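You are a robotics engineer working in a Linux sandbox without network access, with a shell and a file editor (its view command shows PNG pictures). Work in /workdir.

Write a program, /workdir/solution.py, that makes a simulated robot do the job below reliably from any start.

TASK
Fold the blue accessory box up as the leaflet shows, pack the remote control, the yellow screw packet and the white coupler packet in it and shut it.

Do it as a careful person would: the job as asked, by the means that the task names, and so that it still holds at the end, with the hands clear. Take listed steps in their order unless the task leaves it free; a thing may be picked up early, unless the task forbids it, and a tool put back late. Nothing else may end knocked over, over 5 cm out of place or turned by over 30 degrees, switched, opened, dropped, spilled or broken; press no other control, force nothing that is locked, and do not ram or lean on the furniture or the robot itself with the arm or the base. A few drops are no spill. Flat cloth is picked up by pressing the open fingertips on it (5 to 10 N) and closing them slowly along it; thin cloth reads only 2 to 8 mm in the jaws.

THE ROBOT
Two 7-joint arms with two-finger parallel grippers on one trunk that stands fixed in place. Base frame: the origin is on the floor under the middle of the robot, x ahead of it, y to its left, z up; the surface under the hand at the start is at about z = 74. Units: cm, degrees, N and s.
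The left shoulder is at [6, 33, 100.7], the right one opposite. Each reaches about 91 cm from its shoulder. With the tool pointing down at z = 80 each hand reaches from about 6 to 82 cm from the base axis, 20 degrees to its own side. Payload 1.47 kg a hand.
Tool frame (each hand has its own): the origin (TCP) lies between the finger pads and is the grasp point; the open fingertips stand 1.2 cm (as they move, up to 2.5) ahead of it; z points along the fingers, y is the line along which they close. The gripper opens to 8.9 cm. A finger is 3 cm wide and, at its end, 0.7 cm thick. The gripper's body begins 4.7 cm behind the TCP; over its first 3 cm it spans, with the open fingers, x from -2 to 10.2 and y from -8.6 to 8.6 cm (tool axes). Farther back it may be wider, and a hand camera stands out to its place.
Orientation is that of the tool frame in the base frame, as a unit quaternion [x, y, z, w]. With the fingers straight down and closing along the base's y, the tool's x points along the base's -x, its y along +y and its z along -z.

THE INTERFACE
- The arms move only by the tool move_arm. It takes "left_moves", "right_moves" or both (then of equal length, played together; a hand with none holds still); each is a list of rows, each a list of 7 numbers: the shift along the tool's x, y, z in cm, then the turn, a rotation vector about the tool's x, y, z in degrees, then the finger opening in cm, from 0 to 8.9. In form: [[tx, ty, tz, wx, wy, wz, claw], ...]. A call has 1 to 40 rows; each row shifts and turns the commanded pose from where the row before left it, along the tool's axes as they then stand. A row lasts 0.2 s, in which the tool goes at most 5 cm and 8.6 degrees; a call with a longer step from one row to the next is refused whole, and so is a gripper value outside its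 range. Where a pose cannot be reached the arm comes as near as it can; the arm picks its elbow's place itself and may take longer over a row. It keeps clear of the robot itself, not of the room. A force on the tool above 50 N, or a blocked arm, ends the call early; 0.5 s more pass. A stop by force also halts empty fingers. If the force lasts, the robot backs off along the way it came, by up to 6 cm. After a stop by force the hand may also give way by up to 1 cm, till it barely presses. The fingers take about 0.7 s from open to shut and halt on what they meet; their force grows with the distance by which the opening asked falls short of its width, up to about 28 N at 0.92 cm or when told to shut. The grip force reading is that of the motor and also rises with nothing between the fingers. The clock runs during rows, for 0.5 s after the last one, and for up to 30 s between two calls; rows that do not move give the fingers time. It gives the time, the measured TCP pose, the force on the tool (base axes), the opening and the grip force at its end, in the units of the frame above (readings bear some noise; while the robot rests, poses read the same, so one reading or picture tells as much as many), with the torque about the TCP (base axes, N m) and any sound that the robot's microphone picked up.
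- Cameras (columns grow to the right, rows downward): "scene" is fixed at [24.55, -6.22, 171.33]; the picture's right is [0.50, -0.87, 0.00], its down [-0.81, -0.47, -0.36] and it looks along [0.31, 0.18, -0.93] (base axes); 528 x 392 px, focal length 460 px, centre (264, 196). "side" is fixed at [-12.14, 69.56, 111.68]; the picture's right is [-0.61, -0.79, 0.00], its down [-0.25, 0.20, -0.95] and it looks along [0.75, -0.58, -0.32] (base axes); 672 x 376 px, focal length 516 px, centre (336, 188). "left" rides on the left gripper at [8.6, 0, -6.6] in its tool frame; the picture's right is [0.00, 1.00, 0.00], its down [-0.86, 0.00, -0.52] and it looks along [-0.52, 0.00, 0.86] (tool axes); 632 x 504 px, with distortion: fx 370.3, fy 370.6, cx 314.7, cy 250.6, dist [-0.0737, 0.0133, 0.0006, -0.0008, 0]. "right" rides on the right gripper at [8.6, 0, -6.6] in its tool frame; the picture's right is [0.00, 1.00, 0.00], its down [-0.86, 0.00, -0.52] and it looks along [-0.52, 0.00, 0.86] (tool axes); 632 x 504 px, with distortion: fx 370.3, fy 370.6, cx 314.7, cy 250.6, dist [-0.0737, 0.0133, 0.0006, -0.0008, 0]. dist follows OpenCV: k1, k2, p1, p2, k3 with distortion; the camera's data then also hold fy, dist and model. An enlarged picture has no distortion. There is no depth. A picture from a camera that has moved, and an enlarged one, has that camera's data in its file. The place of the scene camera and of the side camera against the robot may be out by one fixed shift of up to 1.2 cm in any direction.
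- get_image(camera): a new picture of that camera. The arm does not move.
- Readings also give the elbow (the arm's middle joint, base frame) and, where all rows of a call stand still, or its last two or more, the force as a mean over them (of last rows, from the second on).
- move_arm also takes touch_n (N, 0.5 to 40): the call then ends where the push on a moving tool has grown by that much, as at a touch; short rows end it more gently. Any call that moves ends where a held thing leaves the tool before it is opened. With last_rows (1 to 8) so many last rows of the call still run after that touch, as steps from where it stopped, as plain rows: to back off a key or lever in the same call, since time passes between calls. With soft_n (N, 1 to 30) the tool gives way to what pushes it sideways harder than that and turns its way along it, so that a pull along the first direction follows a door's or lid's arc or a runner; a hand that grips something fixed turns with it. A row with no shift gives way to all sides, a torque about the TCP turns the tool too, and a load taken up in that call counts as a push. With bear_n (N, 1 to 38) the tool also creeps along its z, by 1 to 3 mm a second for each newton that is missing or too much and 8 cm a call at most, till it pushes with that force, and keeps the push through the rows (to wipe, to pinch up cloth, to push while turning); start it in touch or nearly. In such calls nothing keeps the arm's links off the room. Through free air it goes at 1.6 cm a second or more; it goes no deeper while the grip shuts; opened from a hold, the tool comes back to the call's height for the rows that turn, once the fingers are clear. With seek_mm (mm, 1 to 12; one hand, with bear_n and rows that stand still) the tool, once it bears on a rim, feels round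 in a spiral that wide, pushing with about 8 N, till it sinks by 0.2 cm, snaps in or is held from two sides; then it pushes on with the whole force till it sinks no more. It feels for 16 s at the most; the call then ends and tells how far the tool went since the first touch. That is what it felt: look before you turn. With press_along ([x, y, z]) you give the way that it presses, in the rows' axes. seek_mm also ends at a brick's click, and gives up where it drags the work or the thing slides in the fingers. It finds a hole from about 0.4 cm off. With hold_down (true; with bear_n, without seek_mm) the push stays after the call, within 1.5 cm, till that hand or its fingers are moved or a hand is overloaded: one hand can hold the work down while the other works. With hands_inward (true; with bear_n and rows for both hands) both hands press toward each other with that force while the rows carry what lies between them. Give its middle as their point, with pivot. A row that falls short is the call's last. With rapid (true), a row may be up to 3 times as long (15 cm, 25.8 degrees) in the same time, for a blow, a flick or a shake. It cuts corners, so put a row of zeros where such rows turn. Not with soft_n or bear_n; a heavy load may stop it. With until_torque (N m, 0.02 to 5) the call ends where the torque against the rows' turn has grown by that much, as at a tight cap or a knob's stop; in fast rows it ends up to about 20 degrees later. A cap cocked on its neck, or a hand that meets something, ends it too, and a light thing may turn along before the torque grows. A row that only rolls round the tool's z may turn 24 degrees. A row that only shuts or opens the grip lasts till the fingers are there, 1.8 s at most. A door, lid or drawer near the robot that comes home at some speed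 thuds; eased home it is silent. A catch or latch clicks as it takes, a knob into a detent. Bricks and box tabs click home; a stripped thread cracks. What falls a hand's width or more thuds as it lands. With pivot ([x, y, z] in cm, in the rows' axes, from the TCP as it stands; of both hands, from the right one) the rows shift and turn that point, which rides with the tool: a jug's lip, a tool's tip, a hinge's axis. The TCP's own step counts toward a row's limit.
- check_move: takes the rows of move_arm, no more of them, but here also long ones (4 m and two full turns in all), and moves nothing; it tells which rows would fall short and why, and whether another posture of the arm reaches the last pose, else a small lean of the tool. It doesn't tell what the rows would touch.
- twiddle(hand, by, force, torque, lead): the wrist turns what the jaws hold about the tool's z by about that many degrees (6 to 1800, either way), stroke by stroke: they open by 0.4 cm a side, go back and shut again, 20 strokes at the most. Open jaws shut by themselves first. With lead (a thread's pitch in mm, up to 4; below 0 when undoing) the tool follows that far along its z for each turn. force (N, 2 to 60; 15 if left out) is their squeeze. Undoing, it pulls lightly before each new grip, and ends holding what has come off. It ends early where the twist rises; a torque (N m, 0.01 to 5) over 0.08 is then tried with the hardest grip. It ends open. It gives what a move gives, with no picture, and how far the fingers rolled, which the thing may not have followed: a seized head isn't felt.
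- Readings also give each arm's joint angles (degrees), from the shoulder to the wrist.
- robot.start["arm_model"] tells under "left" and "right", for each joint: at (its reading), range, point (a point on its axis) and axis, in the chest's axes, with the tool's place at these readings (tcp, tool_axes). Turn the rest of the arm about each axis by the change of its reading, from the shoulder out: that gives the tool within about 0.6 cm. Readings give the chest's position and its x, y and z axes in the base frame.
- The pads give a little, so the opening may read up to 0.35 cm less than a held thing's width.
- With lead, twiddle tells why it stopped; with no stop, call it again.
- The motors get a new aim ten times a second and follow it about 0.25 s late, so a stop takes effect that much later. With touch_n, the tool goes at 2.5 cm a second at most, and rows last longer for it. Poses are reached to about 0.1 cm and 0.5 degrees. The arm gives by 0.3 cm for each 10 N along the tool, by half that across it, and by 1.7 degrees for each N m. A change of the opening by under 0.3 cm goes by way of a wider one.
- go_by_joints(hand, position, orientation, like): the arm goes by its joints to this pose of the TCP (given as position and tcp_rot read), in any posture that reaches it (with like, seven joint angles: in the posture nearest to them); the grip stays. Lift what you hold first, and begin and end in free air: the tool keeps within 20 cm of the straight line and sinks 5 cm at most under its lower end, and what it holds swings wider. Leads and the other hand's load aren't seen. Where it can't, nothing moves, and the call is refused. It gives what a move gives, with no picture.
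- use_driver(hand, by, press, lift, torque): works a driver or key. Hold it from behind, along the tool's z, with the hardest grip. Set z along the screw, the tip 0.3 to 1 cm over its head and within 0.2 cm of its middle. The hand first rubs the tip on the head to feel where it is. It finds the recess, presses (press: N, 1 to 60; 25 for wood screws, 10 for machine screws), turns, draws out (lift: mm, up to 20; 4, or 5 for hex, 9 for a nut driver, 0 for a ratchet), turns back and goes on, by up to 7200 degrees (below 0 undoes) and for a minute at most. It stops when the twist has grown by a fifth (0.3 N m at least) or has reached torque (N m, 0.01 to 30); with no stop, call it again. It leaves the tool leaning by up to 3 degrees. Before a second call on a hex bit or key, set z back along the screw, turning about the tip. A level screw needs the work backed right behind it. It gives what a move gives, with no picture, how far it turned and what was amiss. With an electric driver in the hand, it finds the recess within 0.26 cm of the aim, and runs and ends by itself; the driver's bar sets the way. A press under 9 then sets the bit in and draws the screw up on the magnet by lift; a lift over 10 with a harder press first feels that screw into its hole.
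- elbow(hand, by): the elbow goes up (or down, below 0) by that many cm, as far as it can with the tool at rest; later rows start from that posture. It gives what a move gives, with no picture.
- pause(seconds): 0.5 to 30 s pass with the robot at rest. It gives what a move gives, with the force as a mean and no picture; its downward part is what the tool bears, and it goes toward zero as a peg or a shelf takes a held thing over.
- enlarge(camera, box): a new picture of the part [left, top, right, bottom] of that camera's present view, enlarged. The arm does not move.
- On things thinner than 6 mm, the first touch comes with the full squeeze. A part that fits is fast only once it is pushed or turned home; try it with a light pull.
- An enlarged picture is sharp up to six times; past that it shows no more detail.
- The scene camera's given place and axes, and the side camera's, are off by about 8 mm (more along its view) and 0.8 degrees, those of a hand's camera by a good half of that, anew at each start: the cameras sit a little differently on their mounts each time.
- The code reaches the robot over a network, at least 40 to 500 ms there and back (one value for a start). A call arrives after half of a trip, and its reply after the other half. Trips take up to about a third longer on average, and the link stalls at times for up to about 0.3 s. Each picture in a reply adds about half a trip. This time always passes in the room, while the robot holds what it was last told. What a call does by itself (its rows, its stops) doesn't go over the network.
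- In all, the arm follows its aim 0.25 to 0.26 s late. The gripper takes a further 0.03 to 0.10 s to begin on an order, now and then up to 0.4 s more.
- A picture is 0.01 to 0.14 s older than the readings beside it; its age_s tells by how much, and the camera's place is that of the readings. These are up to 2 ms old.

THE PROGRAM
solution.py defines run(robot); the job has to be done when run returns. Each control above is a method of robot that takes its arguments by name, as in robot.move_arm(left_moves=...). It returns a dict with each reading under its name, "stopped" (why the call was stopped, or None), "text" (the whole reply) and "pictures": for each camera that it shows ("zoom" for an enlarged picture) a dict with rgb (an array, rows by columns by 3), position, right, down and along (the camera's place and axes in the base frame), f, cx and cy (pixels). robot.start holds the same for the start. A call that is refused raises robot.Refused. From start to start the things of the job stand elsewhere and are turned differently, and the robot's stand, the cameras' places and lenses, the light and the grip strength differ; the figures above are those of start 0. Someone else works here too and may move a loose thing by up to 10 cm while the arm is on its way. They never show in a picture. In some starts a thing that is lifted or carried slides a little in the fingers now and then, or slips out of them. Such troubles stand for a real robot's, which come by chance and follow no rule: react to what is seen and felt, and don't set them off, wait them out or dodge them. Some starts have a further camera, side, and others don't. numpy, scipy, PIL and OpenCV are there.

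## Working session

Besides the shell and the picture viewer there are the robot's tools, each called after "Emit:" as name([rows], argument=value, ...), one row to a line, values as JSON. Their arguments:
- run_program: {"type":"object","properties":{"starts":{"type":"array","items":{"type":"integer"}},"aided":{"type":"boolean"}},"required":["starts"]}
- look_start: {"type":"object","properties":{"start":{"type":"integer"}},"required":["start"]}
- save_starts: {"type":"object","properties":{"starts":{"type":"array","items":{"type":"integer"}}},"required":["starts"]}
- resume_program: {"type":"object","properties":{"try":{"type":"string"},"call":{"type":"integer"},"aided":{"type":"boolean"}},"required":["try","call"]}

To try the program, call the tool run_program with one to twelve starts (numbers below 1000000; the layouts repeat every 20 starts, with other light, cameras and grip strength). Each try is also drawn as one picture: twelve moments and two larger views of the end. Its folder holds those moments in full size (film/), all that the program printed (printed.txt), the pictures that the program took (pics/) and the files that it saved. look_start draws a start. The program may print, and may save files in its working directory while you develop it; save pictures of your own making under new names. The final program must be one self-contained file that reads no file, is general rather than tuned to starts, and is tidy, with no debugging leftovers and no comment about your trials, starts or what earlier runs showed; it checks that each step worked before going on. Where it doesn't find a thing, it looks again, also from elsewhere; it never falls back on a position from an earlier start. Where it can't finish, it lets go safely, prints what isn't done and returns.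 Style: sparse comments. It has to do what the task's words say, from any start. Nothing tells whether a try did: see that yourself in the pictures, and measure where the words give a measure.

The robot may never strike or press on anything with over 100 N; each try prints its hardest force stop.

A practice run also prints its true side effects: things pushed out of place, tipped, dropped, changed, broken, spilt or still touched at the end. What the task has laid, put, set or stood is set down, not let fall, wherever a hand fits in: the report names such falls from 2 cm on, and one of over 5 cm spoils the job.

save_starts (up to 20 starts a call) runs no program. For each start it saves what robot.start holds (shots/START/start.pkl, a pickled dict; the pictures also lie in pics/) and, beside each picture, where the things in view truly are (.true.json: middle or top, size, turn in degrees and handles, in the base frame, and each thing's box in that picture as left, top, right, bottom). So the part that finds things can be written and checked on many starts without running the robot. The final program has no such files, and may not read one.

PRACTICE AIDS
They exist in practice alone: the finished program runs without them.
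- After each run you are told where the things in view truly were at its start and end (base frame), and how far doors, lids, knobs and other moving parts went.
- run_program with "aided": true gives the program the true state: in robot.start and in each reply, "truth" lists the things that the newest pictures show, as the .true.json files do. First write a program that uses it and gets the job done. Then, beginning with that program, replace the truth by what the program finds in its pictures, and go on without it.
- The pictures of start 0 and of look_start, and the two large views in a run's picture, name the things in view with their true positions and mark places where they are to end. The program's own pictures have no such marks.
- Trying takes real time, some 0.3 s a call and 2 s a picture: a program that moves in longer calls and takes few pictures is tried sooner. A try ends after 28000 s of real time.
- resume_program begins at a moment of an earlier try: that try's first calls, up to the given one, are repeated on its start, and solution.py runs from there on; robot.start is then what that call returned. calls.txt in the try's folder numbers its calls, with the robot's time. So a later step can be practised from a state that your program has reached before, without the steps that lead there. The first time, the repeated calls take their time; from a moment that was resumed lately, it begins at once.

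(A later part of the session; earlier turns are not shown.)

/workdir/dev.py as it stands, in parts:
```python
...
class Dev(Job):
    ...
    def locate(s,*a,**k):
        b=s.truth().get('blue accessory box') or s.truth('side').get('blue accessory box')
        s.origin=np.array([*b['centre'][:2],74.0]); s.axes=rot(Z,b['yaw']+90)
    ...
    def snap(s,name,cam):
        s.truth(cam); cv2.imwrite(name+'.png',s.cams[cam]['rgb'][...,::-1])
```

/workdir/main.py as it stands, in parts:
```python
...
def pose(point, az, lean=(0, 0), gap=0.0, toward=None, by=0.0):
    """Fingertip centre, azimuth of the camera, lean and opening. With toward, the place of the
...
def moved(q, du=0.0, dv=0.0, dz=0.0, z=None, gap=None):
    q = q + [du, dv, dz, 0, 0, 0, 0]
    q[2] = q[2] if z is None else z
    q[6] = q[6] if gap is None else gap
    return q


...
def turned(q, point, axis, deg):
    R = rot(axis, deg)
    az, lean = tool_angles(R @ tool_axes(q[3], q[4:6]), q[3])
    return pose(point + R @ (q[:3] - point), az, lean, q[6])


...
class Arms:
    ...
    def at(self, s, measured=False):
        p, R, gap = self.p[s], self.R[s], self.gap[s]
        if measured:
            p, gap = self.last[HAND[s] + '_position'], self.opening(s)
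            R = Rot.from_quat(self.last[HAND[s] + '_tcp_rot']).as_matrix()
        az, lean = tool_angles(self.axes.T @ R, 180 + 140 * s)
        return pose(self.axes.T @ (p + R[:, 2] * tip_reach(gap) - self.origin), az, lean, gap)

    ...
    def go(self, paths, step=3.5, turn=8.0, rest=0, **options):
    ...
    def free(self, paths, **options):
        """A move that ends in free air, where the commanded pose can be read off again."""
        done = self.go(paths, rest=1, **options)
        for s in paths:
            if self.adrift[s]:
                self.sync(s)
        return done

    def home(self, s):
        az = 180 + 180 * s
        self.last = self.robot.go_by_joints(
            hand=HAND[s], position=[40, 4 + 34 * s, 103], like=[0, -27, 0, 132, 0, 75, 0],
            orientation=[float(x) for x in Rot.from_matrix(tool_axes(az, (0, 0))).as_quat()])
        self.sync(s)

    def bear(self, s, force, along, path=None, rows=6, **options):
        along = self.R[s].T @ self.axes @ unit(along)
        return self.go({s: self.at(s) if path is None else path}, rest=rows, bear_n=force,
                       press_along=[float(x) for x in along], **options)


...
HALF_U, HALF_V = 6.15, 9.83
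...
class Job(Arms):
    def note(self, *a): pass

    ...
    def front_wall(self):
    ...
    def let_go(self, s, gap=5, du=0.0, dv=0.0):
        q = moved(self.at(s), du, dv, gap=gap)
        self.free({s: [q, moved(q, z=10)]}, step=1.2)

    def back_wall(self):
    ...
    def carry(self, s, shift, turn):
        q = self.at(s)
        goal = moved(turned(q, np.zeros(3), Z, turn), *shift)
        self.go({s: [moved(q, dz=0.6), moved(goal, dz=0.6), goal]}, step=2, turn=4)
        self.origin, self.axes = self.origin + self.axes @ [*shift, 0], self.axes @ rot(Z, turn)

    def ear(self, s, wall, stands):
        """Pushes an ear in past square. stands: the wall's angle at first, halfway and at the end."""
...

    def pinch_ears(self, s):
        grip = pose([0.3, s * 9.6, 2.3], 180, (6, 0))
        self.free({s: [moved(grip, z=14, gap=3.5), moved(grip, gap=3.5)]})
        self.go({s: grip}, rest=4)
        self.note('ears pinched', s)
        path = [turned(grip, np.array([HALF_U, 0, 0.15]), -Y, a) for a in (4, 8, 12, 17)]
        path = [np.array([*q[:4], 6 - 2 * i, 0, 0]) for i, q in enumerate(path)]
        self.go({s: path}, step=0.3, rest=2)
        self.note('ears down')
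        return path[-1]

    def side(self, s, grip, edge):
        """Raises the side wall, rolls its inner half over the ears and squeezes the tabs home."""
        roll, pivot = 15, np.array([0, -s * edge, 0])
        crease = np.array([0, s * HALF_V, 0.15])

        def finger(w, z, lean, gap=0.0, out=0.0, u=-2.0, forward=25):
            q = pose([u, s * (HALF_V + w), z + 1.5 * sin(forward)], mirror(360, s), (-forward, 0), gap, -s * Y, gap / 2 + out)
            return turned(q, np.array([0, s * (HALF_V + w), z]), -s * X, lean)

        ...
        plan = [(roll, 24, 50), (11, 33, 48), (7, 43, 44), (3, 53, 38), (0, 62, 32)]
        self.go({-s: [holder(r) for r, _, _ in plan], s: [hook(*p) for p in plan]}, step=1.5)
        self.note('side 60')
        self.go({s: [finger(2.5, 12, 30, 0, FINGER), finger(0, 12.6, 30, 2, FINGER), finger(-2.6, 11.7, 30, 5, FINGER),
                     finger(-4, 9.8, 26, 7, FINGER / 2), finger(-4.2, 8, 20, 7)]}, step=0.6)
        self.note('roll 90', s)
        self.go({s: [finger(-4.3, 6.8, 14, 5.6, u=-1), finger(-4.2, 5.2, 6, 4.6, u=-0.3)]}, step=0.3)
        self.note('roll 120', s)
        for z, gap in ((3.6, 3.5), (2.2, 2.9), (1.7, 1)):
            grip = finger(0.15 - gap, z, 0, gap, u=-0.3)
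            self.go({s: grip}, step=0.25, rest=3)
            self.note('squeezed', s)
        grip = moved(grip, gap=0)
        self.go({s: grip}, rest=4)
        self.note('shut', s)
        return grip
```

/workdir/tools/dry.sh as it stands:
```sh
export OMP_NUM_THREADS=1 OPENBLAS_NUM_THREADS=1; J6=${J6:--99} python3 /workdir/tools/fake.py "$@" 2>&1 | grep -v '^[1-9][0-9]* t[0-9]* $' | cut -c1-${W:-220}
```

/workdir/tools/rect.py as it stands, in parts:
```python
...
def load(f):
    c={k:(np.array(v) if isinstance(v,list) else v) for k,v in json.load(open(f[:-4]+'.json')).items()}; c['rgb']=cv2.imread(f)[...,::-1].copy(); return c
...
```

Emit:
resume_program(try="028_start0", call=41, aided=true)

```text
start 0: the program ran to its end; ended at 131 s after 29 calls; force stops 0; side effects: none; picture: runs/038_start0/film.png
truly, at the start (base frame, cm): blue accessory box middle [38.7, 15.6, 74.1], turned -89.0 degrees; remote control middle [59.8, -2.4, 75.8], turned -82.0 degrees; blue accessory box inside top [39.1, 15.6, 74.3], turned -89.0 degrees; yellow screw packet middle [60.9, -9.7, 75.8], turned -82.0 degrees; white coupler packet middle [62.0, -17.1, 75.8], turned -82.0 degrees; blue accessory box left outer wall middle [38.4, 29.1, 74.1], turned to 0.0 degrees (shut 90.0, open 0.0); blue accessory box back wall middle [48.5, 15.8, 74.1], turned to -0.0 degrees (shut 90.0, open 0.0); blue accessory box left back ear middle [48.1, 28.1, 74.1], turned to 0.0 degrees (shut 90.0, open 0.0); blue accessory box left wall top middle [38.3, 33.1, 74.1], turned to 0.0 degrees (shut 90.0, open 0.0); blue accessory box front wall middle [28.9, 15.4, 74.1], turned to 0.0 degrees (shut 90.0, open 0.0); blue accessory box left front ear middle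 [28.7, 27.7, 74.1], turned to -0.0 degrees (shut 90.0, open 0.0); blue accessory box left inner wall middle [38.2, 37.0, 74.1], turned to 0.0 degrees (shut 90.0, open 0.0); blue accessory box lid middle [58.1, 16.0, 74.1], turned to -0.0 degrees (shut 90.0, open 0.0); blue accessory box right inner wall middle [39.1, -5.8, 74.1], turned to 0.0 degrees (shut 90.0, open 0.0); blue accessory box left lid wing middle [57.9, 27.5, 74.1], turned to 0.0 degrees (shut 90.0, open 0.0); red t-shirt middle [37.0, -37.0, 77.3]
truly, at the end (base frame, cm): blue accessory box middle [45.9, 12.6, 74.1], turned -96.0 degrees; remote control middle [59.9, -2.5, 75.8], turned -82.0 degrees; blue accessory box inside top [46.3, 12.6, 74.3], turned -96.0 degrees; yellow screw packet middle [60.9, -9.9, 75.8], turned -82.0 degrees; white coupler packet middle [62.0, -17.3, 75.8], turned -82.0 degrees; blue accessory box lid middle [55.0, 11.7, 87.0], turned to 14.1 degrees (shut 90.0, open 0.0); blue accessory box back wall middle [53.2, 11.9, 77.6], turned to 70.4 degrees (shut 90.0, open 0.0); blue accessory box right lid wing middle [53.9, 0.3, 87.0], turned to 0.3 degrees (shut 90.0, open 0.0); blue accessory box tuck flap middle [55.9, 11.6, 96.2], turned to 0.4 degrees (shut 90.0, open 0.0); blue accessory box front wall middle [36.6, 13.5, 75.8], turned to 27.3 degrees (shut 90.0, open 0.0); blue accessory box right back ear middle [51.9, -0.3, 77.5], turned to 0.5 degrees (shut 90.0, open 0.0); blue accessory box left lid wing middle [56.2, 23.1, 87.0], turned to 0.1 degrees (shut 90.0, open 0.0); blue accessory box right outer wall middle [44.5, -0.8, 74.2], turned to 0.0 degrees (shut 90.0, open 0.0); blue accessory box right front ear middle [35.4, 1.3, 75.7], turned to -1.1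 degrees (shut 90.0, open 0.0); blue accessory box left back ear middle [54.4, 24.1, 77.5], turned to 0.1 degrees (shut 90.0, open 0.0); blue accessory box left front ear middle [37.9, 25.7, 75.7], turned to -1.2 degrees (shut 90.0, open 0.0)
truly, parts that move: blue accessory box left outer wall turns from 90 (shut) to 0 (open) degrees: 0 at the start, -2.1 to 0.1 on the way, 0 at the end; blue accessory box back wall turns from 90 (shut) to 0 (open) degrees: -0 at the start, -0 to 140.6 on the way, 70.4 at the end; blue accessory box left back ear turns from 90 (shut) to 0 (open) degrees: 0 at the start, -6.6 to 0.1 on the way, 0.1 at the end; blue accessory box left wall top turns from 90 (shut) to 0 (open) degrees: 0 at the start, 0 to 0 on the way, 0 at the end; blue accessory box front wall turns from 90 (shut) to 0 (open) degrees: 0 at the start, -62.9 to 90 on the way, 27.3 at the end; blue accessory box left front ear turns from 90 (shut) to 0 (open) degrees: -0 at the start, -1.3 to -0 on the way, -1.2 at the end; blue accessory box left inner wall turns from 90 (shut) to 0 (open) degrees: 0 at the start, 0 to 0 on the way, 0 at the end; blue accessory box lid turns from 90 (shut) to 0 (open) degrees: -0 at the start, -0 to 37.3 on the way, 14.1 at the end
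[42] over: l[17.39  3.21 10.9 ] F[ 1.6  2.9 10.3] g0.3 l=8 bw=139 low=-2 fw=-37 lbe=-2 box[11.2  0.2  4.6] y1 t147
[44] over: l[18.25  2.91  9.57] F[ 4.3  1.2 12.8] g0.3 l=23 bw=140 low=-2 fw=-51 lbe=-4 box[11.2  0.   4.8] y0 t163
[46] over: l[18.82  2.99  7.91] F[ 2.2 -0.   6.7] g0.3 l=37 bw=141 fw=-63 lbe=-7 box[11.3  0.   4.8] y0 t178
[48] back done: l[-6.46  2.98  3.26] F[-2.4  1.5  9.2] g0.3 l=14 bw=62 fw=90 box[-0.3  0.1  0.1] y0 t0
[50] carried: l[-6.27  2.82  3.26] F[ 0.5 -0.5  3.1] g0.3 l=14 bw=64 fw=90 box[-0.1 -0.1  0.1] y0 t0
[52] free: l[-6.42  2.82  9.53] F[ 0.5 -0.9 -0.4] g5.0 l=14 bw=70 fw=27 box[ 2.  -0.1  0.1] y-1 t0
[58] held: r[ 3.31 -0.68  0.73] F[-0.6 -1.2 19.6] g0.0 
[60] front: l[-3.37  2.87  4.52] F[ 0.1 -0.  -0. ] g0.0 r[ 3.3  -0.68  0.73] F[-1.1 -1.8 21.6] g0.0 l=14 bw=70 fw=27 box[2.1 0.1 0.1] y-1 t0
[62] front: l[-2.58  2.86  3.87] F[ 0.1 -0.3 -0.1] g0.0 r[ 3.31 -0.68  0.73] F[-1.  -2.  21.6] g0.0 l=14 bw=70 fw=27 box[2.1 0.1 0.1] y-1 t0
[64] front: l[-2.09  2.88  3.18] F[ 0.2  0.  -0.3] g0.0 r[ 3.32 -0.68  0.73] F[-0.6 -2.1 21.2] g0.0 l=14 bw=70 fw=27 box[2.1 0.1 0.1] y-1 t0
[66] front: l[-1.72  2.88  2.54] F[ 0.  -0.   0.1] g0.0 r[ 3.32 -0.68  0.73] F[-0.9 -2.1 21.7] g0.0 l=14 bw=70 fw=27 box[2.1 0.1 0.1] y-1 t0
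[69] end: l[-9.82  2.93 15.06] F[ 0.9 -0.4  0.3] g0.0 r[ 3.17 -1.05 10.56] F[ 0.1  0.  -0.2] g0.0 l=14 bw=70 fw=27 box[2.1 0.1 0.1] y-1 t0
```

```bash
cd /workdir
for r in 030 031 032 033 034 035 036; do echo "== $r"; grep -E "row=|low=|rwt=|lwt=|>>" runs/${r}_start0/printed.txt | cut -c1-210; done
```

```text
== 030
[70] rolled: l[-6.82  5.25  7.12] F[ 1.4 -1.4  4.4] g0.3 r[ -0.07 -35.96  22.02] F[ 0.3 -0.5  0.7] g0.0 fw=76 low=2 rfe=90 bw=63 lwt=11 rbe=82 liw=5 box[0.  1.7 5.3] y0 t18
[72] hooked: l[-6.81  5.27  7.11] F[ 0.1 -1.4  4. ] g0.3 r[ -0.21 -21.7   10.73] F[0.1 0.  0.1] g0.0 fw=76 low=2 rfe=90 bw=63 lwt=11 rbe=82 box[0.1 1.7 5.2] y0 t18
[75] side 60: l[-6.72  3.1   3.12] F[-0.5  5.6  6.5] g0.3 r[ -0.16 -16.72  10.94] F[ 0.5 -2.9  2.7] g0.0 fw=76 riw=20 rwt=29 row=36 rfe=90 rbe=81 bw=63 box[0.2 0.4 0.2] y2 t0
[78] side 90: l[-5.88  2.89  3.09] F[ 1.1 -0.6 10.5] g0.3 r[-0.15 -9.89 12.48] F[ 0.5 -0.4  1.3] g0.0 riw=16 fw=90 rwt=31 row=71 rfe=90 rbe=81 bw=63 box[0.3 0.  0.1] y1 t0
[81] roll 60: l[-5.89  2.89  3.09] F[-0.2  1.7 11.8] g0.3 r[-0.14 -8.03  9.11] F[-0.1 -0.3  3.3] g6.1 riw=21 rwt=42 fw=90 row=90 rfe=90 rbe=95 bw=63 box[0.3 0.  0.1] y1 t0
[83] roll 100: l[-5.89  2.89  3.08] F[ 0.8 -0.2  9.3] g0.3 r[-0.21 -7.63  6.83] F[0.  0.  3.9] g6.1 rwt=47 riw=53 fw=90 row=90 rfe=90 rbe=95 bw=63 box[0.3 0.  0.1] y1 t0
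[86] squeezed: r[-0.18 -7.62  5.46] F[-3.  -4.6 13.3] g4.7 rwt=27 riw=95 fw=90 row=90 rfe=90 rbe=92 bw=63 box[0.3 0.  0.1] y1 t0
[88] squeezed: r[-0.16 -7.84  5.4 ] F[-5.6 -4.4 25.9] g4.3 rwt=19 riw=106 fw=90 row=90 rfe=90 rbe=91 bw=63 box[0.3 0.  0.1] y1 t0
[90] squeezed: r[-0.13 -7.92  5.32] F[-4.3  1.8 30. ] g4.2 rwt=18 riw=108 fw=90 row=90 rfe=90 rbe=90 bw=63 box[0.3 0.  0.1] y1 t0
[92] squeezed: r[-0.13 -7.93  5.3 ] F[-4.8  8.  28.9] g4.2 rwt=18 riw=108 fw=90 row=90 rfe=90 rbe=90 bw=63 box[0.3 0.  0.1] y1 t0
[94] side done: r[-0.22 -9.58 10.22] F[ 0.9 -0.6  0.1] g4.0 fw=90 riw=62 rwt=25 rfe=90 rbe=82 row=50 bw=63 box[ 0.2 -0.3  0.2] y0 t0
== 031
[67] hooked: l[-7.01  5.26  7.93] F[ 0.3 -0.7  1. ] g0.3 r[ -0.1  -21.67  10.22] F[-0.5 -1.1 -0.2] g0.0 fw=76 low=2 rfe=86 bw=59 lwt=10 rbe=87 box[-0.2  1.5  6.2] y0 t21
[69] side 60: l[-6.78  3.01  3.12] F[-3.5  3.  12.8] g0.3 r[ -0.09 -16.46  10.18] F[-0.1 -1.1  0.6] g0.0 riw=5 fw=76 rwt=6 row=58 rfe=86 rbe=87 bw=59 box[0.1 0.1 0.2] y0 t0
[72] side bent: l[-5.89  2.83  3.18] F[ 0.6 -0.4 10.2] g0.3 r[ 0.02 -4.39  7.25] F[ 0.2 -1.8  5. ] g0.0 riw=76 fw=90 rwt=28 row=90 rfe=90 rbe=93 bw=59 box[ 0.3 -0.1  0.1] y0 t0
[74] side raised: r[ -2.03 -22.05  19.96] F[ 0.8 -0.9  0.1] g0.0 fw=90 rfe=86 bw=59 riw=39 row=47 rbe=88 rwt=23 box[ 0.2 -0.1  0.1] y0 t0
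[84] ear over: l[-2.88  6.38  2.39] F[0.6 0.3 0.2] g0.0 lfe=156 fw=90 rfe=86 row=46 riw=38 rwt=23 rbe=87 bw=61 box[0.1 0.1 0.2] y1 t0
[86] ear done: l[-3.21 17.03 13.78] F[-0.3  1.1 -0.3] g0.0 fw=90 rfe=86 row=46 riw=38 rwt=23 rbe=87 lfe=86 bw=61 box[0.1 0.1 0.2] y0 t0
[90] ear over: l[5.1  5.69 3.11] F[-0.8  0.5  0.5] g0.0 lbe=160 fw=90 rfe=86 lfe=86 bw=58 row=46 riw=38 rwt=23 box[0.1 0.  0.1] y0 t0
[92] ear done: l[ 0.54 21.54  9.93] F[-0.1 -0.5 -0.5] g0.0 fw=90 rfe=86 row=46 riw=38 rwt=23 rbe=87 lfe=86 bw=58 box[0.1 0.1 0.1] y0 t0
[96] on ear: l[ 0.55 12.    6.76] F[-0.5 -0.1  2.6] g8.5 fw=90 rfe=86 lfe=86 lbe=83 row=46 riw=38 rwt=23 box[-0.   0.1  0.1] y0 t0
[98] dragged: l[-2.92 12.02  4.68] F[0.2 0.8 3.5] g8.6 lfe=86 fw=90 rfe=86 lbe=83 row=46 rbe=88 rwt=23 box[-0.   0.1  0.1] y0 t0
[103] upright: l[-2.77  9.4   4.26] F[-3.3  0.9 10.1] g7.7 lfe=94 fw=90 rfe=86 lbe=86 row=46 rbe=88 rwt=23 riw=38 box[-0.   0.1  0.1] y0 t0
[107] free: l[-2.76  9.38  4.27] F[-3.4 -0.1 11.1] g7.7 r[-6.03 -4.02  8.96] F[-0.1  0.2  0.5] g5.0 lfe=94 lbe=86 fw=90 rfe=86 riw=38 row=46 rbe=88 box[0.1 0.1 0.1] y0 t0
[110] roll 60: l[-2.75  9.36  4.28] F[-1.8 -1.4  9.3] g7.6 r[-0.19 -8.38  9.24] F[ 0.3 -0.6  1.7] g6.0 lfe=94 riw=56 rwt=33 lbe=86 rlw=-2 row=71 rfe=88 rbe=89 fw=90 box[0.1 0.1 0.1] y1 t0
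[112] roll 100: l[-2.74  9.39  4.28] F[-3.  -1.1  8.8] g7.6 r[-0.16 -7.91  7.02] F[-0.8 -1.5  5.1] g6.2 lfe=94 riw=60 rwt=45 row=84 rfe=89 rbe=89 lbe=86 rlw=-2 fw=90 box[0.1 0.1 0.1] y1 t0
[114] squeezed: r[ 0.   -8.11  4.95] F[-1.2 -8.9  9. ] g5.1 rwt=65 lfe=94 riw=73 row=90 rfe=90 rbe=90 lbe=86 fw=90 box[0.2 0.2 0.1] y1 t0
[116] squeezed: r[-0.09 -8.    4.26] F[-0.1  2.8  8.2] g3.6 rwt=74 riw=76 lfe=94 row=88 rfe=89 rbe=90 lbe=86 fw=90 box[0.3 0.2 0.1] y1 t0
[118] squeezed: r[-0.03 -8.13  3.99] F[-0.8  7.3 11.5] g3.4 rwt=76 riw=88 lfe=94 row=89 rfe=90 rbe=90 lbe=86 fw=90 box[0.3 0.1 0.1] y1 t0
[120] squeezed: r[-0.07 -8.6   3.85] F[-0.4  9.1  9.7] g3.4 rwt=75 riw=92 lfe=91 row=89 rfe=90 rbe=90 lbe=83 fw=90 box[ 0.2 -0.3  0.1] y0 t0
[122] side done: l[-2.68  9.4   4.13] F[-0.2  0.8 10. ] g7.4 r[-0.04 -9.6   9.94] F[0.  0.5 0.4] g4.0 lfe=84 riw=51 lbe=74 rwt=42 rfe=86 rbe=88 row=50 box[ 0.4 -1.   0.1] y0 t0
== 032
rwt=66 riw=114 lfe=104 row=90 rfe=90 rbe=90 lbe=97 fw=89 box[0.  0.  0.1] y0 t0
rwt=66 riw=114 lfe=104 row=90 rfe=90 rbe=90 lbe=97 fw=89 box[0.  0.  0.1] y0 t0
== 033
[97] dragged: l[-2.15 11.96  5.54] F[-0.2  0.1  4.1] g9.0 lfe=85 fw=90 rfe=86 lbe=82 row=46 rbe=88 rwt=24 box[0.  0.  0.1] y0 t0
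[99] upright: l[-2.46  9.27  4.78] F[-2.1  2.2  5.3] g8.5 lfe=85 fw=90 rfe=86 lbe=85 row=46 rbe=88 rwt=24 riw=35 box[0.  0.  0.1] y0 t0
[104] roll 90: l[-2.35  9.09  3.6 ] F[-3.7 -1.1  8.4] g8.5 r[ -0.01 -11.27   5.69] F[-0.8 -1.9  3.7] g8.8 rwt=48 lfe=86 row=75 riw=65 rfe=89 rbe=89 lbe=85 fw=92 box[0.1 0.  0.1] y0 t0
[106] roll 120: l[-2.29  9.17  3.59] F[-0.6  0.   7.1] g8.5 r[ 0.04 -8.15  5.04] F[ 2.3 -0.9  1.5] g4.3 lfe=86 riw=109 rwt=23 row=86 rfe=89 rbe=89 lbe=85 fw=91 box[0.3 0.1 0.1] y0 t0
[108] squeezed: r[-0.06 -8.48  3.76] F[-1.   1.2  1. ] g3.4 riw=117 lfe=86 rwt=32 row=88 rfe=90 rbe=89 lbe=84 fw=91 box[0.3 0.1 0.1] y1 t0
[110] squeezed: r[-0.15 -8.95  2.88] F[0.5 2.1 0.4] g2.2 riw=127 lfe=86 row=90 rwt=38 rfe=90 rbe=90 lbe=84 fw=91 bw=84 box[0.3 0.1 0.2] y0 t0
[112] squeezed: r[-0.18 -9.46  2.68] F[-0.1  2.7  1.9] g0.9 riw=122 row=90 lfe=86 rwt=57 rfe=90 rbe=90 lbe=84 fw=91 box[0.3 0.  0.1] y0 t0
[115] side done: l[-2.23  9.08  3.63] F[-0.9 -0.9  8. ] g8.6 r[-0.1  -9.54  9.31] F[ 0.7  0.2 -0.5] g4.0 lfe=85 rwt=36 riw=87 lbe=84 row=85 rfe=89 rbe=88 fw=91 box[ 0.2 -0.1  0.2] y0 t0
== 034
[66] side 60: l[-6.74  2.92  3.24] F[-0.1  1.2 -0.3] g0.3 r[ -0.03 -16.52  10.14] F[-0.2 -0.5 -0.3] g0.0 bw=58 riw=6 row=57 fw=77 rwt=6 rbe=86 rfe=86 box[ 0.1 -0.   0.2] y1 t1
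[69] side bent: l[-6.06  2.93  3.24] F[-0.3  1.7  2.9] g0.3 r[ 0.04 -5.44 10.05] F[ 0.1 -1.2  1.6] g0.0 bw=59 riw=12 row=90 fw=91 rwt=50 rbe=96 rfe=90 box[ 0.1 -0.   0.2] y0 t0
[71] side raised: r[ -2.02 -21.94  19.98] F[-0.2 -0.2 -0.7] g0.0 bw=59 row=46 fw=91 rwt=24 rbe=87 rfe=87 box[ 0.1 -0.   0.2] y0 t0
[83] ear done: l[-3.35 17.31 13.59] F[ 0.1  0.  -0.2] g0.0 bw=61 row=45 fw=88 rwt=24 rbe=86 lfe=85 rfe=86 box[0.2 0.  0.1] y0 t0
[88] ear done: l[ 0.61 21.61  9.97] F[ 0.5 -0.  -0.8] g0.0 bw=59 row=45 fw=88 rwt=24 rbe=86 lfe=85 rfe=86 box[0.1 0.  0.1] y0 t0
[93] dragged: l[-2.74 11.91  5.  ] F[-0.   0.2  3.8] g8.9 row=45 fw=88 rwt=24 lbe=85 rbe=88 lfe=85 rfe=86 box[0.1 0.1 0.1] y0 t0
[96] upright: l[-2.44  9.43  4.72] F[-0.7  0.3  4. ] g8.4 bw=92 row=45 fw=87 rwt=24 lbe=86 rbe=88 lfe=85 rfe=86 box[0.1 0.1 0.1] y0 t0
[100] free: l[-2.49  9.38  4.62] F[-0.5  0.4  4.2] g8.4 bw=92 row=45 fw=86 lbe=86 rbe=88 lfe=85 rfe=86 box[0.1 0.1 0.1] y0 t0
   >> 104 stopped in row 12 (left hand): the held thing left the tool
[104] roll 90: l[-2.51  9.48  4.13] F[-0.   2.2 -1. ] g8.3 r[  0.02 -12.53   7.45] F[-1.2  1.3  0.2] g8.7 row=35 fw=77 rwt=23 lbe=87 rbe=87 lfe=85 rfe=85 box[0.7 2.7 0.1] y-2 t0
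[107] roll 120: l[-2.49  9.23  3.02] F[-0.2 -0.7  0.5] g8.3 r[ 0.19 -8.21  5.45] F[ 0.5 -0.1 -0.5] g4.4 bw=72 riw=2 row=39 fw=77 rwt=26 lbe=86 rbe=86 lfe=85 rfe=85 box[0.8 7.7 0.1] y-2 t0
[110] squeezed: r[ 0.18 -8.47  4.5 ] F[-0.3 -1.1  1.5] g3.3 bw=71 riw=4 row=32 fw=77 rwt=32 lbe=86 rbe=86 lfe=85 rfe=85 box[0.6 8.7 0.1] y-1 t0
[113] squeezed: r[ 0.13 -9.01  3.6 ] F[0.3 0.  0.9] g2.1 bw=71 riw=8 row=24 fw=77 rwt=39 lbe=86 rbe=86 lfe=85 rfe=85 box[0.3 8.7 0.2] y0 t0
[116] squeezed: r[ 0.18 -9.61  3.43] F[ 1.1 -0.1  1.7] g1.1 bw=71 riw=11 row=20 fw=77 rwt=47 lbe=86 rbe=86 lfe=85 rfe=85 box[0.3 7.7 0.2] y0 t0
[119] side done: l[-2.51  9.24  2.97] F[0.  0.5 0.4] g8.2 r[ 0.08 -9.63 10.  ] F[ 0.6 -0.1 -0.4] g4.0 bw=70 row=34 fw=77 rwt=24 lbe=86 rbe=86 lfe=85 rfe=85 box[0.3 8.4 0.1] y-1 t0
== 035
[93] dragged: l[-2.89 11.86  4.97] F[0.  0.3 3.5] g8.9 row=45 fw=88 rwt=23 lbe=86 rbe=88 lfe=84 rfe=86 box[0.  0.  0.1] y0 t0
[96] upright: l[-2.41  9.43  4.2 ] F[-4.4  1.3  6.5] g8.4 bw=92 row=45 fw=88 rwt=23 lbe=86 rbe=88 lfe=84 rfe=86 box[ 0.1 -0.1  0.1] y-1 t0
[100] free: l[-2.2   9.33  3.64] F[-2.   1.3  9.7] g8.5 bw=92 row=45 fw=90 lbe=86 lfe=85 rfe=86 box[ 0.2 -0.1  0.1] y-1 t0
[105] roll 50: l[-2.17  9.24  3.36] F[-4.4  2.1 11.9] g8.6 r[ -0.02 -12.94   8.36] F[ 0.2 -0.9  0.3] g8.7 rlw=-5 riw=7 row=83 fw=87 rwt=38 lbe=86 rbe=89 lfe=85 rfe=89 box[ 0.4 -0.2  0.1] y0 t0
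[108] roll 90: l[-2.25  9.26  3.4 ] F[-1.4  0.9  5.7] g8.5 r[ -0.03 -11.08   6.39] F[ 0.9 -1.2  3.8] g8.8 rlw=-2 riw=14 row=90 fw=86 rwt=70 lbe=85 rbe=90 lfe=85 rfe=90 box[ 0.4 -0.2  0.1] y0 t0
[111] roll 120: l[-2.18  9.23  3.33] F[-5.3  2.5 15. ] g8.7 r[-0.05 -8.09  5.42] F[-0.1 -0.8  3.6] g4.5 riw=53 row=90 fw=85 rwt=73 lbe=85 rbe=90 lfe=85 rfe=90 box[ 0.4 -0.2  0.1] y0 t0
   >> 114 stopped in row 6 (right hand): the held thing left the tool
[114] squeezed: r[-0.13 -8.54  4.51] F[-0.   0.4  1.2] g3.4 riw=56 row=89 fw=85 rwt=85 lbe=85 rbe=90 lfe=85 rfe=89 box[ 0.4 -0.2  0.1] y0 t0
[117] squeezed: r[ 0.1  -8.84  3.9 ] F[-0.3 -3.4  5.4] g2.3 riw=64 row=90 fw=85 rwt=93 lbe=85 rbe=90 lfe=86 rfe=90 box[ 0.5 -0.   0.1] y0 t0
[120] squeezed: r[ 0.11 -9.13  3.85] F[-0.7 -0.1  7.8] g1.9 riw=75 row=89 fw=84 rwt=90 lbe=86 rbe=90 lfe=86 rfe=89 box[ 0.5 -0.   0.1] y0 t0
[123] side done: l[-2.2   9.2   3.21] F[-1.3 -0.2  6.6] g8.5 r[ 0.04 -9.49 10.1 ] F[-0.1 -0.2 -1.1] g4.0 riw=41 row=51 fw=83 rwt=52 lbe=85 rbe=88 lfe=86 rfe=86 box[ 0.6 -0.1  0.1] y0 t0
== 036
[121] start: r[ -0.09 -19.27   3.88] F[-0.4 -0.6  1.9] g0.0 bw=71 riw=9 row=17 fw=77 rwt=77 lbe=86 rbe=86 lfe=84 rfe=86 box[0.  0.  0.2] y0 t0
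[128] low: r[-0.14 -8.43  1.14] F[ 0.5 -1.4  1.3] g3.3 bw=69 riw=7 row=2 fw=77 rwt=108 lbe=86 rbe=85 lfe=84 rfe=85 box[-0.8 11.2  0.2] y3 t0
[131] squeezed: r[-0.07 -9.27  1.81] F[ 0.5  0.8 10.6] g0.0 bw=69 riw=7 fw=77 rwt=93 lbe=86 rbe=85 lfe=84 rfe=85 box[-0.8 11.2  0.1] y3 t0
```

```bash
cd /workdir; sed -n 62,72p runs/037_start0/calls.txt; python3 - <<'E'
import re
s=open('main.py').read()
a=s.index("    def pinch_ears"); b=s.index("    def side(")
s=s[:a]+'''    def pinch_ears(self, s):
        """Pinches the tips of both ears and draws them down to the floor, which stands both walls up."""
        grip = pose([0, s * 9.55, 1.85], 180)
        self.free({s: [moved(grip, z=14, gap=3.5), moved(grip, gap=3.5)]})
        self.go({s: grip}, rest=4)
        self.note('ears pinched', s)
        self.let_go(-s, 4)
        self.bear(s, 30, -Z, rows=12, hold_down=True)
        self.note('ears down', s)
        return moved(grip, z=0.1)

'''+s[b:]
s=s.replace('''        for z, gap in ((3.6, 3.5), (2.2, 2.9), (1.7, 1)):
            grip = finger(0.15 - gap, z, 0, gap, u=-0.3)
            self.go({s: grip}, step=0.25, rest=3)
            self.note('squeezed', s)
        grip = moved(grip, gap=0)
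        self.go({s: grip}, rest=4)
        self.note('shut', s)
        return grip
''','''        for z, gap in ((3.6, 3.5), (2.2, 2.9), (1.9, 1.6), (1.9, 0.85)):
            grip = finger(0.15 - gap, z, 0, gap, u=-0.3)
            self.go({s: grip}, step=0.25, rest=3)
            self.note('squeezed', s)
        self.bear(s, 28, -Z, rows=10)
        self.note('pressed', s)
        return grip
''')
open('main.py','w').write(s)
E
cat > solution.py <<'E'
import sys,os; sys.path.insert(0,'/workdir')
from dev import *
def run(robot):
    j=Dev(robot,66); j.shots={'ears pinched':[('right',(0,-9.5,4),5)],'pressed':[('left',(1,9,4),5)]}
    if os.environ.get('FAKE'): j.home(1); j.home(-1); j.locate(); j.front_wall(); j.back_wall(); j.carry(1,(5,-3),-6); j.home(-1)
    j.locate(); j.gap[1]=0
    j.go({1:turned(j.at(1), np.array([-HALF_U, 0, 0.15]), Y, -15)}); j.more=['side']
    grip=j.pinch_ears(-1); j.home(1)
    j.ear(1,-1,(87,87,87)); j.ear(1,1,(87,90,87)); j.home(1)
    j.side(1,grip,17.3); j.let_go(1,3.5); j.note('end',1); j.snap('l','left')
E
sh tools/dry.sh 0
```

```text
62 133.1 s move_arm
63 133.3 s get_image
64 136.1 s move_arm
65 136.3 s get_image
66 138.3 s go_by_joints
67 139.2 s move_arm
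68 145.4 s move_arm
69 148.2 s move_arm
70 148.3 s get_image
71 148.5 s get_image
72 148.7 s get_image
0 t166 pinch_ears:301 0.6 cam/body; pinch_ears:302 0.6 cam/body; let_go:231 0.6 cam/body; side:329 lJ4=179; side:329 lself 1.9; side:332 lJ4=177
```

Emit:
resume_program(try="037_start0", call=66, aided=true)

```text
start 0: the program ran to its end; ended at 220 s after 56 calls; force stops 0; side effects: accessory box right front ear is still touched; accessory box right back ear is still touched; picture: runs/039_start0/film.png
truly, at the start (base frame, cm): blue accessory box middle [38.7, 15.6, 74.1], turned -89.0 degrees; remote control middle [59.8, -2.4, 75.8], turned -82.0 degrees; blue accessory box inside top [39.1, 15.6, 74.3], turned -89.0 degrees; yellow screw packet middle [60.9, -9.7, 75.8], turned -82.0 degrees; white coupler packet middle [62.0, -17.1, 75.8], turned -82.0 degrees; blue accessory box left outer wall middle [38.4, 29.1, 74.1], turned to 0.0 degrees (shut 90.0, open 0.0); blue accessory box back wall middle [48.5, 15.8, 74.1], turned to -0.0 degrees (shut 90.0, open 0.0); blue accessory box left back ear middle [48.1, 28.1, 74.1], turned to 0.0 degrees (shut 90.0, open 0.0); blue accessory box left wall top middle [38.3, 33.1, 74.1], turned to 0.0 degrees (shut 90.0, open 0.0); blue accessory box front wall middle [28.9, 15.4, 74.1], turned to 0.0 degrees (shut 90.0, open 0.0); blue accessory box left front ear middle [28.7, 27.7, 74.1], turned to -0.0 degrees (shut 90.0, open 0.0); blue accessory box left inner wall middle [38.2, 37.0, 74.1], turned to 0.0 degrees (shut 90.0, open 0.0); blue accessory box lid middle [58.1, 16.0, 74.1], turned to -0.0 degrees (shut 90.0, open 0.0); blue accessory box right inner wall middle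 [39.1, -5.8, 74.1], turned to 0.0 degrees (shut 90.0, open 0.0); blue accessory box left lid wing middle [57.9, 27.5, 74.1], turned to 0.0 degrees (shut 90.0, open 0.0); red t-shirt middle [37.0, -37.0, 77.3]
truly, at the end (base frame, cm): blue accessory box middle [44.2, 12.7, 74.2], turned -94.0 degrees; remote control middle [60.5, -1.7, 75.8], turned -82.0 degrees; blue accessory box inside top [44.6, 12.7, 74.3], turned -94.0 degrees; yellow screw packet middle [61.0, -9.3, 75.8], turned -82.0 degrees; white coupler packet middle [62.1, -16.7, 75.8], turned -82.0 degrees; blue accessory box right front ear middle [40.1, 3.5, 77.6], turned to 90.2 degrees (shut 90.0, open 0.0); blue accessory box right back ear middle [47.2, 3.0, 77.9], turned to 90.2 degrees (shut 90.0, open 0.0); blue accessory box left wall top middle [44.9, 22.2, 81.5], turned to 85.6 degrees (shut 90.0, open 0.0); blue accessory box right outer wall middle [43.1, -0.8, 74.2], turned to 0.3 degrees (shut 90.0, open 0.0); blue accessory box left inner wall middle [44.8, 21.8, 77.9], turned to 93.8 degrees (shut 90.0, open 0.0); blue accessory box left outer wall middle [44.9, 22.5, 77.8], turned to 89.6 degrees (shut 90.0, open 0.0); blue accessory box right wall top middle [42.8, -4.7, 74.2], turned to 1.0 degrees (shut 90.0, open 0.0); blue accessory box left lid wing middle [52.5, 23.5, 87.4], turned to 0.1 degrees (shut 90.0, open 0.0); blue accessory box left back ear middle [48.6, 21.9, 77.9], turned to 89.8 degrees (shut 90.0, open 0.0); blue accessory box front wall middle [38.1, 13.2, 77.8], turned to 91.0 degrees (shut 90.0, open 0.0); blue accessory box back wall middle [50.7, 12.2, 77.8], turned to 84.0 degrees (shut 90.0, open 0.0)
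truly, parts that move: blue accessory box left outer wall turns from 90 (shut) to 0 (open) degrees: 0 at the start, 0 to 90.2 on the way, 89.6 at the end; blue accessory box back wall turns from 90 (shut) to 0 (open) degrees: -0 at the start, -0 to 92.2 on the way, 84 at the end; blue accessory box left back ear turns from 90 (shut) to 0 (open) degrees: 0 at the start, 0 to 160.3 on the way, 89.8 at the end; blue accessory box left wall top turns from 90 (shut) to 0 (open) degrees: 0 at the start, 0 to 86.4 on the way, 85.6 at the end; blue accessory box front wall turns from 90 (shut) to 0 (open) degrees: 0 at the start, 0 to 91.9 on the way, 91 at the end; blue accessory box left front ear turns from 90 (shut) to 0 (open) degrees: -0 at the start, -1.2 to 172 on the way, 95.9 at the end; blue accessory box left inner wall turns from 90 (shut) to 0 (open) degrees: 0 at the start, 0 to 109.6 on the way, 93.8 at the end; blue accessory box lid turns from 90 (shut) to 0 (open) degrees: -0 at the start, -0.5 to 2.1 on the way, 0.1 at the end
[70] ears pinched: r[ 0.06 -9.54  1.88] F[-1.1 -0.3 -0.1] g0.3 bw=72 fw=75 rbe=90 rfe=91 box[ 0.2 -0.1  0.2] y0 t0
[76] ears down: r[ 0.34 -9.42  0.27] F[-5.  -6.1 22.2] g0.3 bw=85 fw=92 rbe=91 rfe=91 box[0.3 0.  0.1] y0 t0
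[81] ear over: l[-3.08  6.32  2.5 ] F[3.5 2.3 0.9] g0.0 bw=84 fw=92 rbe=91 lfe=172 rfe=91 box[0.2 0.2 0.2] y2 t0
[86] ear over: l[3.59 6.25 2.41] F[-0.9 -0.1  0.1] g0.0 bw=84 fw=92 lbe=160 rbe=91 lfe=96 rfe=91 box[0.3 0.3 0.2] y1 t0
[93] side 60: l[-2.11 16.75 10.66] F[0.1 0.6 0.2] g0.0 r[ 0.07 -9.42  0.33] F[-1.4 -1.   5.8] g0.3 bw=84 liw=6 low=57 fw=91 lwt=6 rbe=90 rfe=90 box[-0.1  0.1  0.2] y1 t0
[96] roll 90: l[-2.02  9.07  7.56] F[0.1 1.6 2.9] g7.0 bw=84 liw=16 low=90 fw=92 lwt=68 rbe=90 lfe=96 rfe=90 box[0.  0.  0.1] y0 t0
[99] roll 120: l[-0.35  7.95  5.68] F[0.4 0.3 2.7] g4.7 bw=84 liw=52 low=90 fw=91 lwt=71 rbe=90 rfe=90 box[0.2 0.  0.1] y-1 t0
   >> 102 stopped in row 7 (left hand): the held thing left the tool
[102] squeezed: l[-0.35  8.24  4.56] F[-0.6  0.2 -0.5] g3.5 bw=84 liw=74 low=89 fw=91 lwt=71 rbe=90 rfe=90 box[0.2 0.  0.2] y-1 t0
   >> 105 stopped in row 4 (left hand): the held thing left the tool
[105] squeezed: l[-0.18  8.42  4.23] F[-0.3  0.8 -0.9] g3.0 bw=84 liw=81 low=89 fw=91 lwt=73 rbe=91 rfe=91 box[ 0.3 -0.2  0.2] y-1 t0
   >> 108 stopped in row 10 (left hand): the held thing left the tool
[108] squeezed: l[-0.26  9.09  2.74] F[0.5 0.2 3. ] g1.7 bw=84 liw=100 low=90 fw=91 lwt=72 rbe=91 rfe=91 box[ 0.2 -0.1  0.2] y0 t0
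[111] squeezed: l[-0.18  9.31  2.64] F[-1.  -0.5  6. ] g1.1 bw=84 liw=110 low=90 fw=91 lwt=69 rbe=91 rfe=91 box[ 0.2 -0.2  0.2] y-1 t0
   >> 114 heard: click, click
[114] pressed: l[-0.17  9.4   1.82] F[-9.2  1.5 24.9] g1.0 bw=84 liw=94 low=90 fw=91 lwt=86 rbe=90 rfe=90 box[ 0.2 -0.1  0.2] y-1 t0
[119] end: l[-0.39  9.49  9.6 ] F[-0.   0.5 -0.4] g3.5 bw=84 liw=94 low=90 fw=91 lwt=86 lbe=90 rbe=90 rfe=90 box[ 0.2 -0.1  0.2] y0 t0
```

```bash
cd /workdir
python3 - <<'E'
import pickle,json,numpy as np
L=pickle.load(open('runs/039_start0/log.pkl','rb'))
for k,kw,o in L:
    if o.get('stopped') or 'click' in o.get('text',''): print(repr(o['stopped']), '|', o['text'][:330].replace('\n',' / '), list(o.keys())); print()
for n in range(20):
    T={}
    for c in ('scene','side','left','right'):
        try: t=json.load(open(f'shots/{n}/pics/000_{c}.true.json'))
        except: continue
        for x in (t if isinstance(t,list) else t['things']): T[x['name']]=x
    b=T['blue accessory box']
    print(n,b['centre'][:2],b['yaw']+90,' '.join(f"{k[:3]}{T[k]['centre'][:2]}{T[k]['yaw']:.0f}" for k in('remote control','yellow screw packet','white coupler packet') if k in T))
print(T['remote control'],T['yellow screw packet'],list(T))
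E
```

```text
'stopped in row 7 (left hand): the held thing left the tool; the commanded pose is now the measured one' | t: 205.0 / left_position: [43.2, 21.14, 80.76] / left_tcp_rot: [0.976, -0.031, 0.217, 0.013] / left_ft_force: [-0.6, 0.2, -0.5] / left_moment: [-0.02, 0.03, 0.01] / left_finger_gap: 3.54 / left_finger_force: 1.5 / left_joint angles: [-51.0, -7.8, 77.3, 164.0, 17.8, -5.9, 6.0] / left_elbow: [8.23, 27.59, 129.76] / right_position: [43.45, 3.35, 76. ['stopped', 'text', 't', 'left_position', 'left_tcp_rot', 'left_ft_force', 'left_moment', 'left_finger_gap', 'left_finger_force', 'left_joint angles', 'left_elbow', 'right_position', 'right_tcp_rot', 'right_ft_force', 'right_moment', 'right_finger_gap', 'right_finger_force', 'right_joint angles', 'right_elbow', "left joints allow a turn about the tool's z of", 'chest position', 'chest axes', 'stopped in row 7 (left hand)']

'stopped in row 4 (left hand): the held thing left the tool; the commanded pose is now the measured one' | t: 206.8 / left_position: [43.36, 21.31, 80.46] / left_tcp_rot: [0.975, -0.031, 0.218, 0.013] / left_ft_force: [-0.2, 0.8, -0.9] / left_moment: [0.02, 0.0, 0.05] / left_finger_gap: 2.96 / left_finger_force: 1.6 / left_joint angles: [-58.5, -7.2, 83.7, 163.9, 15.3, -6.9, 7.5] / left_elbow: [8.93, 27.56, 130.04] / right_position: [43.5, 3.25, 76.78 ['stopped', 'text', 't', 'left_position', 'left_tcp_rot', 'left_ft_force', 'left_moment', 'left_finger_gap', 'left_finger_force', 'left_joint angles', 'left_elbow', 'right_position', 'right_tcp_rot', 'right_ft_force', 'right_moment', 'right_finger_gap', 'right_finger_force', 'right_joint angles', 'right_elbow', "left joints allow a turn about the tool's z of", 'chest position', 'chest axes', 'stopped in row 4 (left hand)']

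'stopped in row 10 (left hand): the held thing left the tool; the commanded pose is now the measured one' | t: 209.6 / left_position: [43.32, 21.95, 79.0] / left_tcp_rot: [0.976, -0.031, 0.216, 0.007] / left_ft_force: [-0.4, 0.7, -1.1] / left_mean force: [0.51, 0.13, 3.05] / left_moment: [0.01, 0.02, -0.02] / left_finger_gap: 1.69 / left_finger_force: 1.0 / left_joint angles: [-85.0, -7.7, 107.5, 164.3, 6.4, -10.2, 14.0] / left_elbow: [10.59, 27.1, 129 ['stopped', 'text', 't', 'left_position', 'left_tcp_rot', 'left_ft_force', 'left_mean force', 'left_moment', 'left_finger_gap', 'left_finger_force', 'left_joint angles', 'left_elbow', 'right_position', 'right_tcp_rot', 'right_ft_force', 'right_mean force', 'right_moment', 'right_finger_gap', 'right_finger_force', 'right_joint angles', 'right_elbow', "left joints allow a turn about the tool's z of", 'chest position', 'chest axes', 'stopped in row 10 (left hand)']

None | t: 215.1 / left_position: [43.46, 22.26, 78.07] / left_tcp_rot: [0.976, -0.034, 0.213, 0.008] / left_ft_force: [-6.8, 2.8, 22.8] / left_mean force: [-9.11, 2.14, 24.89] / left_moment: [0.16, 0.47, 0.02] / left_finger_gap: 0.96 / left_finger_force: 3.2 / left_joint angles: [-102.6, -8.7, 121.8, 163.8, -2.3, -12.1, 19.5] / left_elbow: [12.1, 27.08, ['stopped', 'text', 't', 'left_position', 'left_tcp_rot', 'left_ft_force', 'left_mean force', 'left_moment', 'left_finger_gap', 'left_finger_force', 'left_joint angles', 'left_elbow', 'right_position', 'right_tcp_rot', 'right_ft_force', 'right_mean force', 'right_moment', 'right_finger_gap', 'right_finger_force', 'right_joint angles', 'right_elbow', "left joints allow a turn about the tool's z of", 'chest position', 'chest axes', 'heard']

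0 [38.7, 15.6] 1.0 rem[59.8, -2.4]-82 yel[60.9, -9.7]-82 whi[62.0, -17.1]-82
1 [41.1, 15.6] 5.0 rem[71.6, -8.5]-171 yel[64.3, -9.7]-171 whi[56.8, -10.8]-171
2 [48.9, 7.8] 3.0 rem[65.3, -12.4]-89 yel[65.4, -19.8]-89 whi[65.5, -27.3]-89
3 [34.6, 18.3] 16.0 rem[68.5, -3.4]178 yel[61.1, -3.2]178 whi[53.6, -3.0]178
4 [35.6, 15.0] 0.0 rem[56.0, -8.4]-90 yel[56.0, -15.8]-90 whi[56.0, -23.3]-90
5 [34.3, 21.5] 22.0 rem[58.0, 2.5]-85 yel[58.7, -4.8]-85 whi[59.3, -12.3]-85
6 [47.3, 22.7] 16.0 rem[73.4, 7.6]-85 yel[74.0, 0.2]-85 whi[74.6, -7.2]-85
7 [42.0, 26.8] 3.0 rem[61.0, 1.6]-90 yel[61.0, -5.8]-90 whi[61.0, -13.3]-90
8 [48.3, 26.6] -4.0 rem[66.0, 1.6]-90 yel[66.0, -5.8]-90 whi[66.0, -13.3]-90
9 [53.2, 9.9] -3.0 rem[65.0, -19.2]-8 yel[72.3, -20.3]-8 whi[79.7, -21.3]-8
10 [36.5, 18.9] 10.0 rem[56.0, -3.4]-90 yel[56.0, -10.8]-90 whi[56.0, -18.3]-90
11 [47.9, 16.6] 5.0 rem[66.0, -8.4]-90 yel[66.0, -15.8]-90 whi[66.0, -23.3]-90
12 [46.1, 20.2] -14.0 rem[61.0, -3.4]-90 yel[61.0, -10.8]-90 whi[61.0, -18.3]-90
13 [47.6, 11.8] -9.0 rem[66.0, -13.4]-90 yel[66.0, -20.8]-90 whi[66.0, -28.3]-90
14 [43.1, 7.4] 15.0 rem[65.6, -12.7]-92 yel[65.4, -20.1]-92 whi[65.2, -27.6]-92
15 [42.2, 22.9] -11.0 rem[58.8, -6.2]2 yel[66.2, -5.9]2 whi[73.7, -5.6]2
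16 [46.0, 14.9] -11.0 rem[69.0, -8.0]-88 yel[69.3, -15.4]-88 whi[69.6, -22.9]-88
17 [40.3, 14.9] 6.0 rem[56.3, -10.8]13 yel[63.5, -9.2]13 whi[70.8, -7.5]13
18 [36.8, 17.4] 14.0 rem[59.8, 2.0]-93 yel[59.4, -5.4]-93 whi[59.1, -12.9]-93
19 [44.0, 15.1] 13.0 rem[69.3, -9.9]-95 yel[68.6, -17.2]-95 whi[67.9, -24.7]-95
{'name': 'remote control', 'centre': [69.3, -9.9, 75.8], 'size': [4.0, 11.0, 1.6], 'yaw': -95.0, 'tilt': 0, 'foot_top_z': [75.0, 76.6], 'box': [384, 308, 429, 373]} {'name': 'yellow screw packet', 'centre': [68.6, -17.2, 75.8], 'size': [4.6, 7.0, 1.6], 'yaw': -95.0, 'tilt': 0, 'foot_top_z': [75.0, 76.6], 'box': [332, 315, 374, 361]} ['blue accessory box', 'remote control', 'blue accessory box inside', 'yellow screw packet', 'white coupler packet', 'blue accessory box back wall', 'blue accessory box lid', 'blue accessory box left back ear', 'blue accessory box left lid wing', 'blue accessory box right lid wing', 'blue accessory box right back ear', 'blue accessory box tuck flap', 'blue accessory box left outer wall', 'blue accessory box left wall top', 'blue accessory box right outer wall', 'blue accessory box front wall']
```

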